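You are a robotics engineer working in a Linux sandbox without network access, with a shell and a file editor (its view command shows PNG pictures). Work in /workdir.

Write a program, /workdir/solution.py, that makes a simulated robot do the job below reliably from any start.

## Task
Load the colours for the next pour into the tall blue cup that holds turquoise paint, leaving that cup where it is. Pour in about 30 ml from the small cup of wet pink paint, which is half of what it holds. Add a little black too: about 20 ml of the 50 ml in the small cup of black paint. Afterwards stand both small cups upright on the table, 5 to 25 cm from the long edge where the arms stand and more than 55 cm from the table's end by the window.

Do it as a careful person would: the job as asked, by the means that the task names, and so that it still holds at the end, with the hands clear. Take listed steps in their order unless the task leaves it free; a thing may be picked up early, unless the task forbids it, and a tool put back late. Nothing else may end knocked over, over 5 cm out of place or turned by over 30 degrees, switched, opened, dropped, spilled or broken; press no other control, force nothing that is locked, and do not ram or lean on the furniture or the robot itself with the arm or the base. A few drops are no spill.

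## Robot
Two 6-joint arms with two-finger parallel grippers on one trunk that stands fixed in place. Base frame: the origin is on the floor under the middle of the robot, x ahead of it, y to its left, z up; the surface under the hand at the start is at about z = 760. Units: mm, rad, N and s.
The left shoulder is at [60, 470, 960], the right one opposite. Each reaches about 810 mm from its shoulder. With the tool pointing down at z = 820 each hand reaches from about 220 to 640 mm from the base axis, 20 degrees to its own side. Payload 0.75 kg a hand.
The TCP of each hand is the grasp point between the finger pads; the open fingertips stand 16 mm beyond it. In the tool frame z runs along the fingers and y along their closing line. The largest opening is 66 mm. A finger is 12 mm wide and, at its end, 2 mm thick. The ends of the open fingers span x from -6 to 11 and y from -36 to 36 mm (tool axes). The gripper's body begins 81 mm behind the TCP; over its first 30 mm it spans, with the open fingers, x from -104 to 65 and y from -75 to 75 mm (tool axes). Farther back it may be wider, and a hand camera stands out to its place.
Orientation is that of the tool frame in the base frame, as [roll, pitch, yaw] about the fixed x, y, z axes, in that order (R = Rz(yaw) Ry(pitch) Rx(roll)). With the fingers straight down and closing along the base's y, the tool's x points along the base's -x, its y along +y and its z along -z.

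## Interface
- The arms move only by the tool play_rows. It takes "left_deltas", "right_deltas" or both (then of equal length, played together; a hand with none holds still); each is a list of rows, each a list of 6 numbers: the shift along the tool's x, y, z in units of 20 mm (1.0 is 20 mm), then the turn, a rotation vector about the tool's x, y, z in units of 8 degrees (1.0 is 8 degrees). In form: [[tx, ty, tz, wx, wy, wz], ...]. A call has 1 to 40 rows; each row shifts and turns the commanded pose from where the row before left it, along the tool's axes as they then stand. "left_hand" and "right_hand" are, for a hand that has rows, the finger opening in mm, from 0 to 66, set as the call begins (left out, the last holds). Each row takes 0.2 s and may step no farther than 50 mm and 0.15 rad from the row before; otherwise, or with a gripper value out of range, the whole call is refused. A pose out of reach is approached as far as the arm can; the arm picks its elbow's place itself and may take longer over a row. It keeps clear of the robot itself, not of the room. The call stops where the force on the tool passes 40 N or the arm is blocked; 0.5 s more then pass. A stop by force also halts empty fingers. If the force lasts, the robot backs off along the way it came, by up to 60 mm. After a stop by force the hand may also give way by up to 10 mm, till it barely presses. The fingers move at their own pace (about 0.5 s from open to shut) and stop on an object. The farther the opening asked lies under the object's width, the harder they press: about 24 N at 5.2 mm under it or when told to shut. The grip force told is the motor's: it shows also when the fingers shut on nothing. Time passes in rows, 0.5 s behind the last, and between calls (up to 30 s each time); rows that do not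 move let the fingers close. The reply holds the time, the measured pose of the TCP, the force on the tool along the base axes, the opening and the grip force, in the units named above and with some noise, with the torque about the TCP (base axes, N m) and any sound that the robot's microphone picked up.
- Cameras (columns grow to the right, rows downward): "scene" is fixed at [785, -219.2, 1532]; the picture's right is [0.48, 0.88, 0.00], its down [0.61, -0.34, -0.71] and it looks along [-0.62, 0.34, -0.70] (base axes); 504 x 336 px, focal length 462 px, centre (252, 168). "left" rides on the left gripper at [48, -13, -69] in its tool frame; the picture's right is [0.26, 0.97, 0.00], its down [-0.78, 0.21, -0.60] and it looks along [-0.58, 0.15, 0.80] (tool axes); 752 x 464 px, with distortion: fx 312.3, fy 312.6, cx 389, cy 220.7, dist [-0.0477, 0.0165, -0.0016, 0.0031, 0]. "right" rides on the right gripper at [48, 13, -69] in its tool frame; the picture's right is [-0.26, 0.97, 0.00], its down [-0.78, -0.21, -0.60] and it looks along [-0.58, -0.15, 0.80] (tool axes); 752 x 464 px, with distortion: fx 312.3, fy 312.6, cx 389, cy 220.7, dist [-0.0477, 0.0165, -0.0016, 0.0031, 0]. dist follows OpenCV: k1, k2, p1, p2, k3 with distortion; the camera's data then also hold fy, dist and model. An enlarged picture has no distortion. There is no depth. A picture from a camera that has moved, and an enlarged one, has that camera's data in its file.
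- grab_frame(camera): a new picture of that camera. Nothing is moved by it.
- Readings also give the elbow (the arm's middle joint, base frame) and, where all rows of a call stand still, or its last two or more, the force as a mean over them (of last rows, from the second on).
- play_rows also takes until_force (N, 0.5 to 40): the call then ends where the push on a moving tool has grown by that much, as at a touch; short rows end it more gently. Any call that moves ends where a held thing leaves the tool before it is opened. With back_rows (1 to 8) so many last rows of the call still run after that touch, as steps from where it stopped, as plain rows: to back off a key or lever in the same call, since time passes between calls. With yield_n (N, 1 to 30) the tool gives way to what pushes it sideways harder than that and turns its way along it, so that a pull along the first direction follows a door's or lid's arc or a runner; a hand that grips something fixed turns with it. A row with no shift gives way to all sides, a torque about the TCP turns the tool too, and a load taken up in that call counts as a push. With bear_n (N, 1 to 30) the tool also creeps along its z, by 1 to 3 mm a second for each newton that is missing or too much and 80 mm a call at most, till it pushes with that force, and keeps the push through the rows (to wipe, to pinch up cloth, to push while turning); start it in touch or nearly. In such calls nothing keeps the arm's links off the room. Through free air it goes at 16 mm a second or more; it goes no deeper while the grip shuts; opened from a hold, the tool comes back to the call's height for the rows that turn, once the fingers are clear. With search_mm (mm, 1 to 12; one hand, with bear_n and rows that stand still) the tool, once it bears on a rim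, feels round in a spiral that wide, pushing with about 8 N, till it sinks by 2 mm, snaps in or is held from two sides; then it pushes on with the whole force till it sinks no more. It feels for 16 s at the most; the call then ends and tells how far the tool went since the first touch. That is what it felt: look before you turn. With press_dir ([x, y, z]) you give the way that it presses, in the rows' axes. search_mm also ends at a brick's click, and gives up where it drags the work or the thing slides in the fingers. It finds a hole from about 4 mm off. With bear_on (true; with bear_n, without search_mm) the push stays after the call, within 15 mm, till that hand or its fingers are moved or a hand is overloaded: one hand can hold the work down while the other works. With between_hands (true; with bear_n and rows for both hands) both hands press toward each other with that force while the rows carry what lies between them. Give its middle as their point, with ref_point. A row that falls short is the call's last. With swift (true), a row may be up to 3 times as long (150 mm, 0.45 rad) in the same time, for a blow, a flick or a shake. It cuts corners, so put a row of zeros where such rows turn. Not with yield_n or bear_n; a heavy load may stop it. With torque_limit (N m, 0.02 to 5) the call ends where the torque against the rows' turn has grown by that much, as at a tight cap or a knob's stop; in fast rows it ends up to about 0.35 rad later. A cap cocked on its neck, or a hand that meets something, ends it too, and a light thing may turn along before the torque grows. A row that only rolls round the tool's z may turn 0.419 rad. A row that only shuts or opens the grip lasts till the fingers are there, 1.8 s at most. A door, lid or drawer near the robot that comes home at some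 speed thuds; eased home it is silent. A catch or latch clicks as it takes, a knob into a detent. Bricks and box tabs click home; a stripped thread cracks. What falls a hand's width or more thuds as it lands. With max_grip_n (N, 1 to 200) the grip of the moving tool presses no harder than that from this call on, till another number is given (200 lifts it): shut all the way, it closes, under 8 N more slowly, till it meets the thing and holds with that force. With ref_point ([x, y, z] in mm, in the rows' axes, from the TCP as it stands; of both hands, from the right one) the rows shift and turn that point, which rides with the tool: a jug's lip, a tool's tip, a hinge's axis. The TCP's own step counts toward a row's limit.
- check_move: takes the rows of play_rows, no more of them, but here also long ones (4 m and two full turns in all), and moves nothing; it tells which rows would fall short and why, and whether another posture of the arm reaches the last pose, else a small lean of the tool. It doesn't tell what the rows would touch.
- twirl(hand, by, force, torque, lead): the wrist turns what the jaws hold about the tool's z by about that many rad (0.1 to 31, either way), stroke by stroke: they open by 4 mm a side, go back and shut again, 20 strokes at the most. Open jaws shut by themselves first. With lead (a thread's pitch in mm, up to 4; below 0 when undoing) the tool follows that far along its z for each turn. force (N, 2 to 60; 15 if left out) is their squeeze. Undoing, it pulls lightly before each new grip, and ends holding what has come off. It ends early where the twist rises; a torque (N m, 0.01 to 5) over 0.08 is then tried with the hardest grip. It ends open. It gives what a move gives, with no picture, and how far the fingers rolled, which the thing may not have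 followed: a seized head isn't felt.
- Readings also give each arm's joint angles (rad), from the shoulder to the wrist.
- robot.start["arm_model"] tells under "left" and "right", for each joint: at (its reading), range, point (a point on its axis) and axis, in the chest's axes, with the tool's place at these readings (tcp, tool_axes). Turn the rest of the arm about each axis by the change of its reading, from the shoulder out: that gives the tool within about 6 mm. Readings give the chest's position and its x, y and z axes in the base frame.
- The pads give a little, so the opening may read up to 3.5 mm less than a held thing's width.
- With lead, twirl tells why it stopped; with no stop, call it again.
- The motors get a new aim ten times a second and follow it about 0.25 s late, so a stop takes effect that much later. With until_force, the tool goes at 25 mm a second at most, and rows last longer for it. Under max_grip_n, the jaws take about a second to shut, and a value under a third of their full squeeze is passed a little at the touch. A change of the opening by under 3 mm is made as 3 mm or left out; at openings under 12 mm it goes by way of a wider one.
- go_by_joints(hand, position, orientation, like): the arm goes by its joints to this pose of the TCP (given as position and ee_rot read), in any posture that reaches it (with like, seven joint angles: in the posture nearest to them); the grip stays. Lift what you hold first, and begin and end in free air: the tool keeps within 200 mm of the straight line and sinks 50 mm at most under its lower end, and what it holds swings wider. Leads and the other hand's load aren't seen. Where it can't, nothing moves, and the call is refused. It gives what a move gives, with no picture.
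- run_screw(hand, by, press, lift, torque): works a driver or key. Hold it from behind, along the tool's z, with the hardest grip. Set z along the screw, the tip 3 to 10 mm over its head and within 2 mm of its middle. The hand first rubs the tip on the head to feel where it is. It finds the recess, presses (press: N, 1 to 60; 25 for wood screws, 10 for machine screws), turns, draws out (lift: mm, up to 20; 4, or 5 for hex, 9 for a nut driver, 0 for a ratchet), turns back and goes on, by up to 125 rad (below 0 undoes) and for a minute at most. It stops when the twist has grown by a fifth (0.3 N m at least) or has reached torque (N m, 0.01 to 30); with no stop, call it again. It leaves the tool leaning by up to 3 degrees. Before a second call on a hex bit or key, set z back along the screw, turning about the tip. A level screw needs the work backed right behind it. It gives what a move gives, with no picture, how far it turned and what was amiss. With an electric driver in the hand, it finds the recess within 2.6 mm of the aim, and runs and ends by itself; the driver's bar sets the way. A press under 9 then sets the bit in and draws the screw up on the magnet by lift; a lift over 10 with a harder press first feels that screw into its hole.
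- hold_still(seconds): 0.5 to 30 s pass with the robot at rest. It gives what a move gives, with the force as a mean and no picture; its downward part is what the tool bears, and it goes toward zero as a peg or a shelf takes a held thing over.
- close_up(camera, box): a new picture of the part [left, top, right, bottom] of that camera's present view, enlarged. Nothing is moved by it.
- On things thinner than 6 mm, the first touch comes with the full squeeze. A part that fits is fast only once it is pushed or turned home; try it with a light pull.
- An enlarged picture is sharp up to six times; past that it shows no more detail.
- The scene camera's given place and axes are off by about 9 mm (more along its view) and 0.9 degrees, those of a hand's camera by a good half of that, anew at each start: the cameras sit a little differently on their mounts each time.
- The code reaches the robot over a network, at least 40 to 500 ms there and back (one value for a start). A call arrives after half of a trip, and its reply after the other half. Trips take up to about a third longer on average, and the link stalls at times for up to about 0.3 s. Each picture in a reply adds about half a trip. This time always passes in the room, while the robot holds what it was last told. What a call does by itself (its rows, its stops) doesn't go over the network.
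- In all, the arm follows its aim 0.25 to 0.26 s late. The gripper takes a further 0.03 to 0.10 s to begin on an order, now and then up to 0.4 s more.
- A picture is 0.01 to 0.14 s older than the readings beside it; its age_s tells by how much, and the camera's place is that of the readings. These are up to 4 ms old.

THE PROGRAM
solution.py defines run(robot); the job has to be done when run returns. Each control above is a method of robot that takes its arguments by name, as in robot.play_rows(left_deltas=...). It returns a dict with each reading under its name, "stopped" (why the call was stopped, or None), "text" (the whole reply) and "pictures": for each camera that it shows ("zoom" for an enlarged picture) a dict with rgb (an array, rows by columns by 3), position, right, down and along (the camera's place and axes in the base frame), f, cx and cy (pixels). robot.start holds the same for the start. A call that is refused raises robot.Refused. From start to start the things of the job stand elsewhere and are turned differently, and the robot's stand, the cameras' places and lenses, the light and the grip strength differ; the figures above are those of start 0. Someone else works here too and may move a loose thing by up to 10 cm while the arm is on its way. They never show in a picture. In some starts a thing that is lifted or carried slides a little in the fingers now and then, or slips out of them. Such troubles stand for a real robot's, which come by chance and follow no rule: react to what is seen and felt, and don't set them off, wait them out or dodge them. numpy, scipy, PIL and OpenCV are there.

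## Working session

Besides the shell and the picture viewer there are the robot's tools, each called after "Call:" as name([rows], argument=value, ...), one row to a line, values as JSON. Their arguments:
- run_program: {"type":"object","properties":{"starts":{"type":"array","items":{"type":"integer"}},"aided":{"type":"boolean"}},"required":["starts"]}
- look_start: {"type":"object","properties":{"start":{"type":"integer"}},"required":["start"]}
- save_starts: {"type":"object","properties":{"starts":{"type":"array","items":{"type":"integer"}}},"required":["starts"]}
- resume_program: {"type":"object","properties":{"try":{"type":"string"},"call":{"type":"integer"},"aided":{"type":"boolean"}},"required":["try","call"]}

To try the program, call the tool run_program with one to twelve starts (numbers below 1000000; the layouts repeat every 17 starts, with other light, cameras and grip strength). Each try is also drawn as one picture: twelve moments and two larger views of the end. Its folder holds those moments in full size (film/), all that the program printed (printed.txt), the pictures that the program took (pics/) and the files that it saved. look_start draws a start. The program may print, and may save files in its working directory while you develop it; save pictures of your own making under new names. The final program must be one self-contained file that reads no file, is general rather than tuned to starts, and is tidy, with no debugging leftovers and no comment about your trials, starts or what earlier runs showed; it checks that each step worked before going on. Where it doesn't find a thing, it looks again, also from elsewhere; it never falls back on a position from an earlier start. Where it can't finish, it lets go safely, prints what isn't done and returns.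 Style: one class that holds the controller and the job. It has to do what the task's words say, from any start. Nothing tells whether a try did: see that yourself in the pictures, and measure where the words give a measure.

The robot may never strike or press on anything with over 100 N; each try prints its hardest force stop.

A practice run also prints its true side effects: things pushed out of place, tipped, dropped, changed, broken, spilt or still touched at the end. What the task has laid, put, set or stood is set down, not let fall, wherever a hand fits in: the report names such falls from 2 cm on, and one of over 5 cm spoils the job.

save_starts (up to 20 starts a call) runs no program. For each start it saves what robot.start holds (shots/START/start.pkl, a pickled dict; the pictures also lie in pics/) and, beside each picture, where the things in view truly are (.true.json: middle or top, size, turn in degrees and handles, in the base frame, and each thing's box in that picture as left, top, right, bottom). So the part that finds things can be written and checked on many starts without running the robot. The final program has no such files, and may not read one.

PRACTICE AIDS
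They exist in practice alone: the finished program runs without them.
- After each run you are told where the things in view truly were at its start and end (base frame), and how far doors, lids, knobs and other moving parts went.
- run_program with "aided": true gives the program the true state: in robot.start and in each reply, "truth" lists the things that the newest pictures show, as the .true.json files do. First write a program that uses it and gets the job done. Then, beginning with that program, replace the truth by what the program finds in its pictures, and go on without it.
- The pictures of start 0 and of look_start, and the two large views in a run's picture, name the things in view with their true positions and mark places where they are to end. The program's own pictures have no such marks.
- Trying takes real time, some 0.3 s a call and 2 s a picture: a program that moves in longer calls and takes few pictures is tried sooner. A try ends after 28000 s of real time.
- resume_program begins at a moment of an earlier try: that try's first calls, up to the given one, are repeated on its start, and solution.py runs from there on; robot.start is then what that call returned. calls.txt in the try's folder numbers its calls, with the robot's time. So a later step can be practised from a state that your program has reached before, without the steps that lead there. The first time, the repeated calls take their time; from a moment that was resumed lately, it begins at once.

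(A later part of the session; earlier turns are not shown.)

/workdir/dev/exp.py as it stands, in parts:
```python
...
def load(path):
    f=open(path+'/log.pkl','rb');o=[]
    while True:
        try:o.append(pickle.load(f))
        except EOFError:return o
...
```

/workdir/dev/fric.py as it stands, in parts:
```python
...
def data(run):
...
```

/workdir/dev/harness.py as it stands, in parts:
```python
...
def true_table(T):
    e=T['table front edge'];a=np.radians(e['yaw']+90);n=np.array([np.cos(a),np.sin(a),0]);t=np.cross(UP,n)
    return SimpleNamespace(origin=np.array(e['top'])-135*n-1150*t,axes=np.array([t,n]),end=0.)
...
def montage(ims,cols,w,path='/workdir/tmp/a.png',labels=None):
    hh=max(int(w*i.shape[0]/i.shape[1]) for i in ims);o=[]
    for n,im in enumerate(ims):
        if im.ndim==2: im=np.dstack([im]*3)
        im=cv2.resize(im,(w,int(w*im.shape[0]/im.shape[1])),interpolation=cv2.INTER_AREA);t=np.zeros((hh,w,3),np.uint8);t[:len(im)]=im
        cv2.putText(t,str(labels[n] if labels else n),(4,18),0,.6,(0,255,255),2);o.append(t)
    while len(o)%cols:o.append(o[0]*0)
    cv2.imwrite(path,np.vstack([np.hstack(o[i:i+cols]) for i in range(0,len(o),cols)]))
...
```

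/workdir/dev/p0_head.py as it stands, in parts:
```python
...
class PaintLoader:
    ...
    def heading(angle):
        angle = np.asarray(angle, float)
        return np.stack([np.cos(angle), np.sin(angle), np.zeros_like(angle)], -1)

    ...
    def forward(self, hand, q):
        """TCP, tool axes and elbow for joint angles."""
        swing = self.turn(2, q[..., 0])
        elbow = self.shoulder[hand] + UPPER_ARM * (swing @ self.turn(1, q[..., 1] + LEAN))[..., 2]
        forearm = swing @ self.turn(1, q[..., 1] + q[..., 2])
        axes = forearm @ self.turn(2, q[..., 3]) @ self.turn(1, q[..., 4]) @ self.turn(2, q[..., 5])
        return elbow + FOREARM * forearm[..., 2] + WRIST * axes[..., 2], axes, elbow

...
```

View /workdir/tmp/a.png

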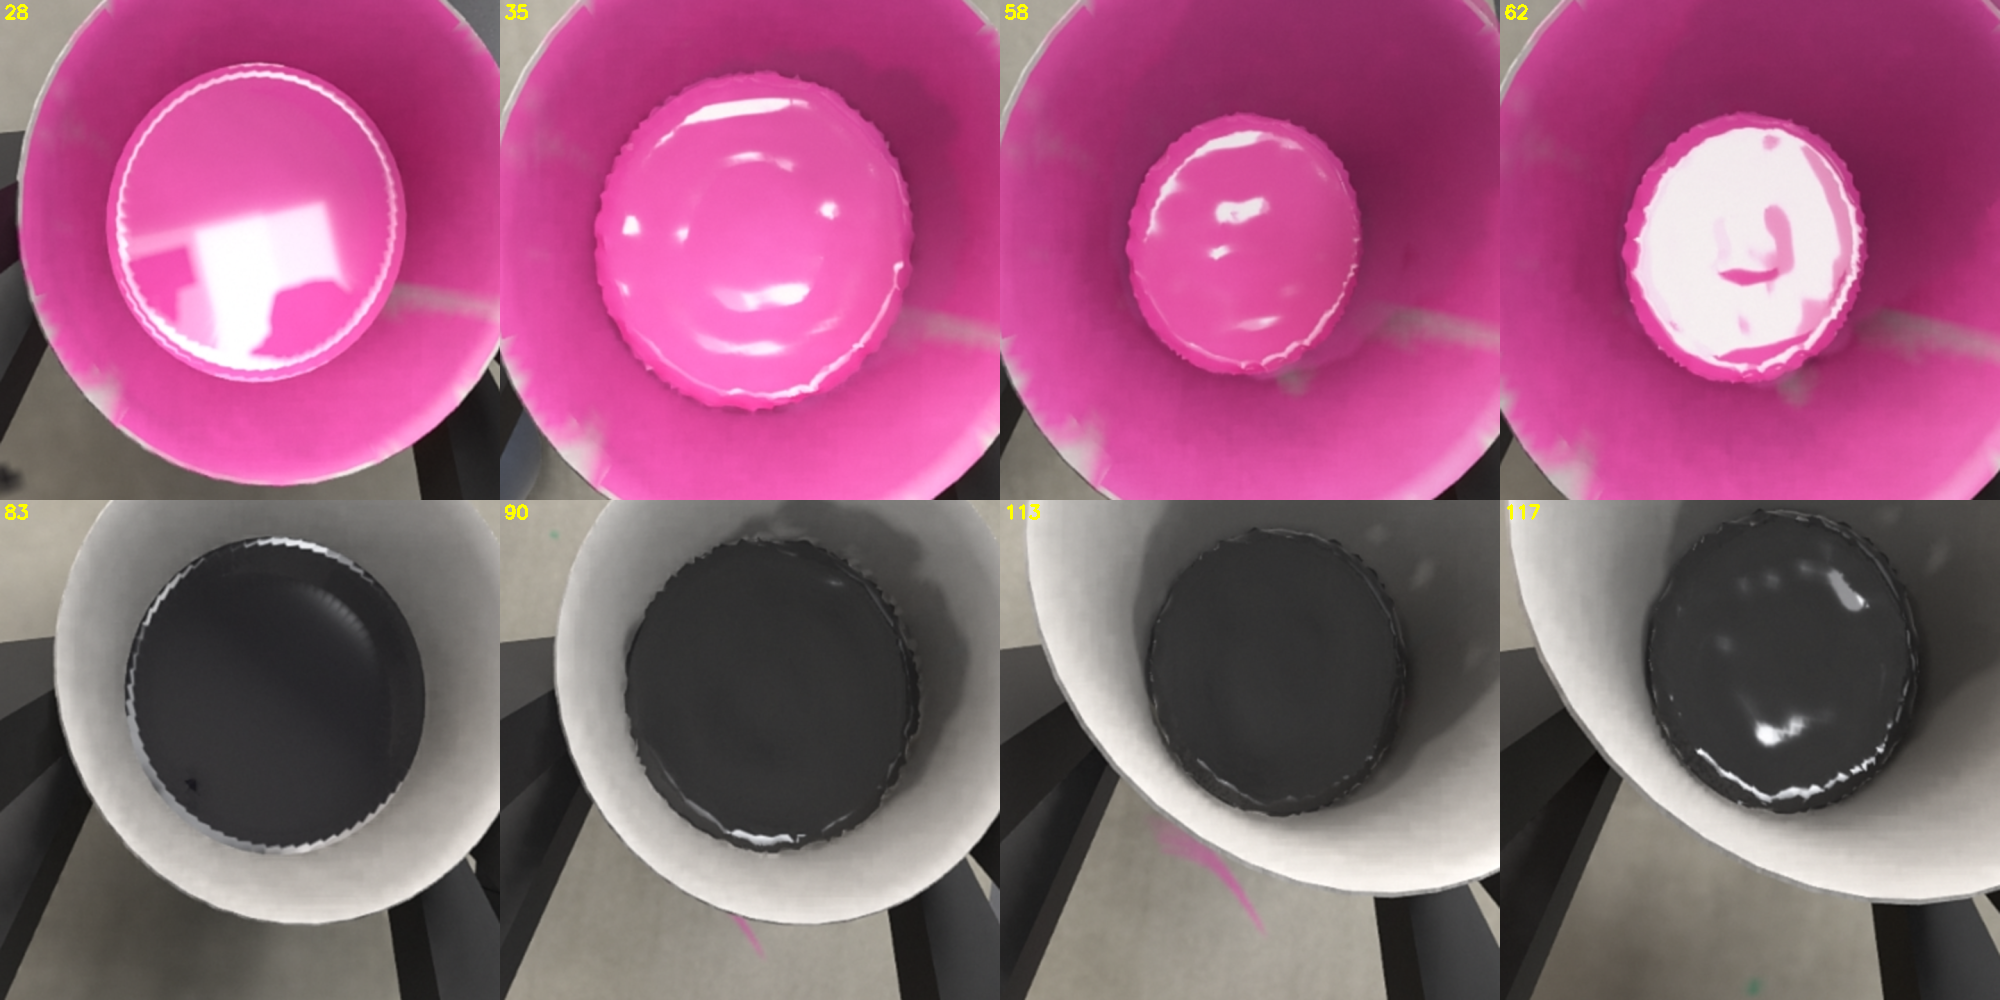

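```bash
cd /workdir; cat > tmp/u2.py <<'E'
import sys;sys.path.insert(0,'/workdir/dev')
from fric import *
import matplotlib
E
python -c "import matplotlib" 2>&1; cat > tmp/u2.py <<'E'
import sys;sys.path.insert(0,'/workdir/dev')
from fric import *
np.set_printoptions(formatter={'float':lambda x:'%6.1f'%x})
rows=[]
for run in sorted(glob.glob('/workdir/runs/0*')):
    try: D=data(run)
    except Exception as e: print(run,e);continue
    for o in D:
        j=o.j;P,A,E=j.forward(o.hand,o.q);W=P-200*A[:,2];sh=j.shoulder[o.hand];u=j.heading(o.q[0])
        last=o.Q[-1]-o.Q[max(0,len(o.Q)-4)]
        rows.append((o.Q[-1]-o.q,o.q-o.q0,last,(E-sh)@u,(W-sh)@u,(P-sh)@u,o.width<60,run[-12:],o.name[0],o.hand))
lead=np.array([r[0] for r in rows])*1000;mv=np.array([r[1] for r in rows])*1000;last=np.array([r[2] for r in rows])*1000
E,W,P=[np.array([r[k] for r in rows]) for k in (3,4,5)];g=np.array([r[8]=='g' for r in rows])
for k in range(6):
  for s in (1,-1):
    for gg in (0,1):
        m=(s*mv[:,k]>50)&(s*last[:,k]>5)&(g==gg)
        x={1:W,2:W-E}.get(k,0*W)[m]
        if k in(1,2):
            c=np.polyfit(x,lead[m,k],1);res=lead[m,k]-np.polyval(c,x);print(k,s,gg,m.sum(),'at 200,350,500',np.polyval(c,[200,350,500]),'sd %.1f'%res.std(),'x range',np.percentile(x,[5,95]))
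        else: print(k,s,gg,m.sum(),np.percentile(lead[m,k],[10,50,90]))
E
python tmp/u2.py
```

```text
Traceback (most recent call last):
  File "<string>", line 1, in <module>
    import matplotlib
ModuleNotFoundError: No module named 'matplotlib'
/workdir/runs/002_start1 [Errno 2] No such file or directory: '/workdir/runs/002_start1/log.pkl'
/workdir/runs/003_start0 [Errno 2] No such file or directory: '/workdir/runs/003_start0/log.pkl'
0 1 0 16 [   2.6    4.6    7.5]
0 1 1 29 [   1.8    4.4    8.4]
0 -1 0 20 [  -6.2   -3.8   -0.5]
0 -1 1 69 [  -6.4   -4.2   -1.7]
1 1 0 26 at 200,350,500 [  26.7   10.7   -5.2] sd 32.5 x range [ 200.7  514.7]
1 1 1 27 at 200,350,500 [   4.6    0.7   -3.1] sd 2.2 x range [ 244.4  471.1]
1 -1 0 14 at 200,350,500 [ -17.7  -29.8  -41.8] sd 8.8 x range [ 270.3  499.8]
1 -1 1 66 at 200,350,500 [ -19.7  -28.3  -36.9] sd 4.2 x range [ 155.9  253.0]
2 1 0 20 at 200,350,500 [   0.7   -1.5   -3.6] sd 6.2 x range [ 166.8  289.7]
2 1 1 68 at 200,350,500 [  12.6   -3.9  -20.4] sd 1.8 x range [ 290.8  297.6]
2 -1 0 17 at 200,350,500 [ -38.6   -2.4   33.7] sd 21.6 x range [ 236.5  297.5]
2 -1 1 25 at 200,350,500 [ -31.9   -7.2   17.4] sd 3.2 x range [ 284.4  297.3]
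3 1 0 33 [  -2.3    5.1   10.5]
3 1 1 4 [   1.5    2.9    8.3]
3 -1 0 25 [  -9.9   -6.3   -3.1]
3 -1 1 2 [  -9.9   -9.8   -9.7]
4 1 0 21 [   0.8    5.6   12.9]
4 1 1 24 [   1.0    4.6    9.2]
4 -1 0 27 [  -8.0   -1.5    4.8]
4 -1 1 37 [  -6.2   -3.0   -1.2]
5 1 0 39 [   1.9    5.5    8.1]
5 1 1 32 [   0.0    3.9    6.3]
5 -1 0 54 [  -9.0   -3.5    3.5]
5 -1 1 66 [  -7.3   -3.8   -1.0]
```

```bash
cd /workdir; cat >> tmp/u2.py <<'E'
print()
for k in (1,2):
  for s in (1,-1):
    m=(s*mv[:,k]>50)&(s*last[:,k]>3)&(np.abs(lead[:,k])<70)
    x=W if k==1 else W-E
    o=np.argsort(x[m]);print(k,s);print(np.c_[x[m],(P-W)[m],lead[m,k]][o][::max(1,m.sum()//22)].T)
E
python tmp/u2.py | tail -20 | cut -c1-220
```

```text
1 1
[[ 197.5  212.1  218.9  248.5  271.1  290.5  314.0  316.0  318.6  354.1  369.1  370.5  379.7  402.0  417.4  423.4  435.8  443.1  449.9  464.3  474.1  481.2  485.8  496.1  508.3  515.0]
 [  33.6   43.1   -2.4   -2.8   -3.5   -3.3  -37.8  -57.1   -3.1  -64.3   -0.5  -51.4   -1.8   69.5   -1.4  -65.0   -3.0   -2.5   -2.9   -3.8   -3.3   27.6   96.5  101.2  104.4    4.7]
 [   1.7    3.9    5.3    2.0    1.3    1.5    1.1    1.3    4.9   -0.8   -0.9   -5.4    2.1   11.1    3.0   -3.4   -3.8   -2.6   -2.1   -4.5   -1.9   -8.7   -5.4  -10.7   -5.7   -2.1]]
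1 -1
[[ 100.4  155.4  185.0  204.0  225.4  226.4  226.5  226.7  226.9  227.3  227.3  227.4  227.5  227.6  227.7  227.8  227.9  228.0  228.2  228.3  228.6  260.8  355.5  377.2  416.8  434.5  494.6]
 [  -0.6   -1.7   -2.9   -3.2   -1.8   -3.8   -2.4   -4.2   -3.8   -3.2   -4.2   -4.2   -2.8   -3.8   -3.4   -5.0   -4.6   -5.2   -5.2   -3.2   -5.2   -6.1   -1.3   -7.9   59.9  -73.9   60.7]
 [ -11.8  -13.3  -18.6  -20.6  -15.4  -18.5  -18.7  -19.5  -20.3  -21.2  -21.4  -21.8  -21.6  -21.8  -22.5  -22.5  -23.7  -23.3  -24.2  -24.8  -25.5  -26.8   -1.9  -35.3  -16.4  -41.4  -49.4]]
2 1
[[ 160.3  232.4  255.8  266.7  282.0  287.9  291.6  294.1  295.7  296.0  296.1  296.1  296.1  296.1  296.2  296.2  296.2  296.3  296.3  296.3  296.7  297.6]
 [  33.6  102.1   43.3   41.2   68.7   29.2   -2.0   51.1   -7.8   -4.6   -3.8   -3.8   -3.2   -4.2   -5.6   -3.8   -3.8   -4.2   -4.8   -5.0   -7.8   -4.2]
 [  -2.8    3.2    2.0    9.0   -1.0    4.1    1.3   -1.8    3.4    6.9    3.0    0.6    6.5    2.8    4.8    4.9    2.7    0.9    0.5    0.6    3.8    0.6]]
2 -1
[[ 209.2  243.3  251.5  255.5  261.3  274.2  277.7  277.9  279.2  280.5  284.0  285.1  286.0  287.4  289.4  290.0  290.1  290.3  291.1  291.2  292.2  292.8  292.8  293.1  294.1  294.5  295.6  295.7  295.7  296.1  296.4
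   296.6  296.7  297.1  297.1  297.2  297.3  297.3  297.5  297.8  299.8]
 [ -60.5  104.4  -34.2  -56.6   19.8   33.3   46.3   27.6   69.5   -3.3   -3.8  100.2   -2.6   -2.9   -2.5   -3.2   32.6   -3.0    4.7   -1.5   -2.7   -1.4   22.0   -3.2    7.5   -2.2   -1.8   -2.4   -3.3   -3.3   -2.8
    -1.6   -2.8   -3.5   -3.9   -3.1   -3.5   -3.3  -53.7  -67.9   96.5]
 [  -7.0  -18.0  -27.7  -10.7  -31.5  -10.6  -12.6  -13.8  -19.2  -21.1  -14.7   -4.8  -18.0  -13.6  -18.0  -16.0  -14.7  -12.0  -21.2  -23.8  -16.6  -22.2  -17.1  -15.4  -10.1  -23.4  -18.7  -14.1  -17.2  -16.1  -10.9
   -17.2  -13.2  -12.4  -15.3  -17.5  -15.2  -16.1  -21.4  -13.7  -15.7]]
```

```bash
cd /workdir; ls shots | head -30; cat > tmp/u3.py <<'E'
import sys;sys.path.insert(0,'/workdir/dev')
from harness import *
np.set_printoptions(precision=0,suppress=True)
for s in range(17):
    T={}
    for f in glob.glob(f'/workdir/shots/{s}/pics/*.true.json')+glob.glob(f'/workdir/shots/{s}/*.true.json'):
        d=json.load(open(f));d=d if isinstance(d,list) else d.get('things',d.get('truth'))
        for t in d:T[t['name']]=t
    tb=true_table(T);o=[]
    for n,t in T.items():
        c=np.array(t.get('centre',t.get('top')),float);a=(c-tb.origin)@tb.axes.T
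        if a[1]<340 and 'table' not in n and c[2]>740: o.append(f"{n[:14]}{a}" + ('' if 'cup' in n else str(np.array(t['size']))))
    print(s,*o)
E
python tmp/u3.py
```

```text
0
1
10
11
12
13
14
15
16
2
3
4
5
6
7
8
9
0 used cup with [1008.   67.] blue rinsing c[759. 177.] small paint cu[559.  67.]
1 used cup with [895. 107.] blue rinsing c[793. 235.] small paint cu[661. 129.]
2 used cup with [998.  92.] blue rinsing c[718. 147.] small paint cu[668.  40.]
3 used cup with [915. 210.] blue rinsing c[792. 174.] small paint cu[590.  42.] black paint bo[850. 339.][51. 51. 46.] black paint bo[850. 339.][ 75.  75. 208.]Traceback (most recent call last):
  File "/workdir/tmp/u3.py", line 12, in <module>
    if a[1]<340 and 'table' not in n and c[2]>740: o.append(f"{n[:14]}{a}" + ('' if 'cup' in n else str(np.array(t['size']))))
                                                                                                                 ~^^^^^^^^
KeyError: 'size'
```

```bash
cd /workdir; sed -i "s/np.array(t\['size'\])/np.array(t.get('size',[]))/; s/a\[1\]<340/a[1]<380/" tmp/u3.py; python tmp/u3.py; python - <<'E'
import sys;sys.path.insert(0,'/workdir/dev')
from harness import *
ims=[cv2.imread(glob.glob(f'/workdir/shots/{s}/pics/*scene.png')[0]) for s in range(16)]
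montage(ims,4,500)
E
```

```text
0 used cup with [1008.   67.] blue rinsing c[759. 177.] small paint cu[559.  67.] black paint bo[850. 357.][51. 51. 46.] black paint bo[850. 357.][ 75.  75. 208.]
1 used cup with [895. 107.] blue rinsing c[793. 235.] small paint cu[661. 129.]
2 used cup with [998.  92.] blue rinsing c[718. 147.] small paint cu[668.  40.]
3 used cup with [915. 210.] blue rinsing c[792. 174.] small paint cu[590.  42.] black paint bo[850. 339.][51. 51. 46.] black paint bo[850. 339.][ 75.  75. 208.]
4 used cup with [948. 161.] blue rinsing c[810. 133.] small paint cu[521.  88.] microfibre clo[219. 131.][] kitchen scale [105. 344.][] black paint bo[850. 331.][51. 51. 46.] sponge[332. 344.][] black paint bo[850. 331.][ 75.  75. 208.]
5 used cup with [991. 148.] blue rinsing c[748. 244.] small paint cu[668.  61.] black paint bo[850. 373.][51. 51. 46.] black paint bo[850. 373.][ 75.  75. 208.]
6 used cup with [948. 153.] blue rinsing c[748. 212.] small paint cu[611. 180.]
7 used cup with [960. 155.] blue rinsing c[768. 230.] small paint cu[616.  31.]
8 used cup with [826. 114.] blue rinsing c[727. 257.] small paint cu[606. 166.]
9 used cup with [928. 258.] blue rinsing c[815. 217.] small paint cu[671.  55.] black paint bo[850. 378.][51. 51. 46.]
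10 used cup with [865. 157.] blue rinsing c[710. 150.] small paint cu[553.  76.]
11 used cup with [890. 233.] blue rinsing c[765. 120.] small paint cu[567.  87.] black paint bo[850. 361.][51. 51. 46.] black paint bo[850. 361.][ 75.  75. 208.] wooden stir st[540. 370.][150.  18.   2.]
12 used cup with [899.  79.] blue rinsing c[760. 102.] small paint cu[637.  39.] black paint bo[850. 335.][51. 51. 46.] black paint bo[850. 335.][ 75.  75. 208.]
13 used cup with [857. 219.] blue rinsing c[731. 261.] small paint cu[611. 183.] wooden stir st[580. 360.][150.  18.   2.]Traceback (most recent call last):
  File "/workdir/tmp/u3.py", line 9, in <module>
    tb=true_table(T);o=[]
  File "/workdir/dev/harness.py", line 11, in true_table
    e=T['table front edge'];a=np.radians(e['yaw']+90);n=np.array([np.cos(a),np.sin(a),0]);t=np.cross(UP,n)
      ~^^^^^^^^^^^^^^^^^^^^
KeyError: 'table front edge'
```

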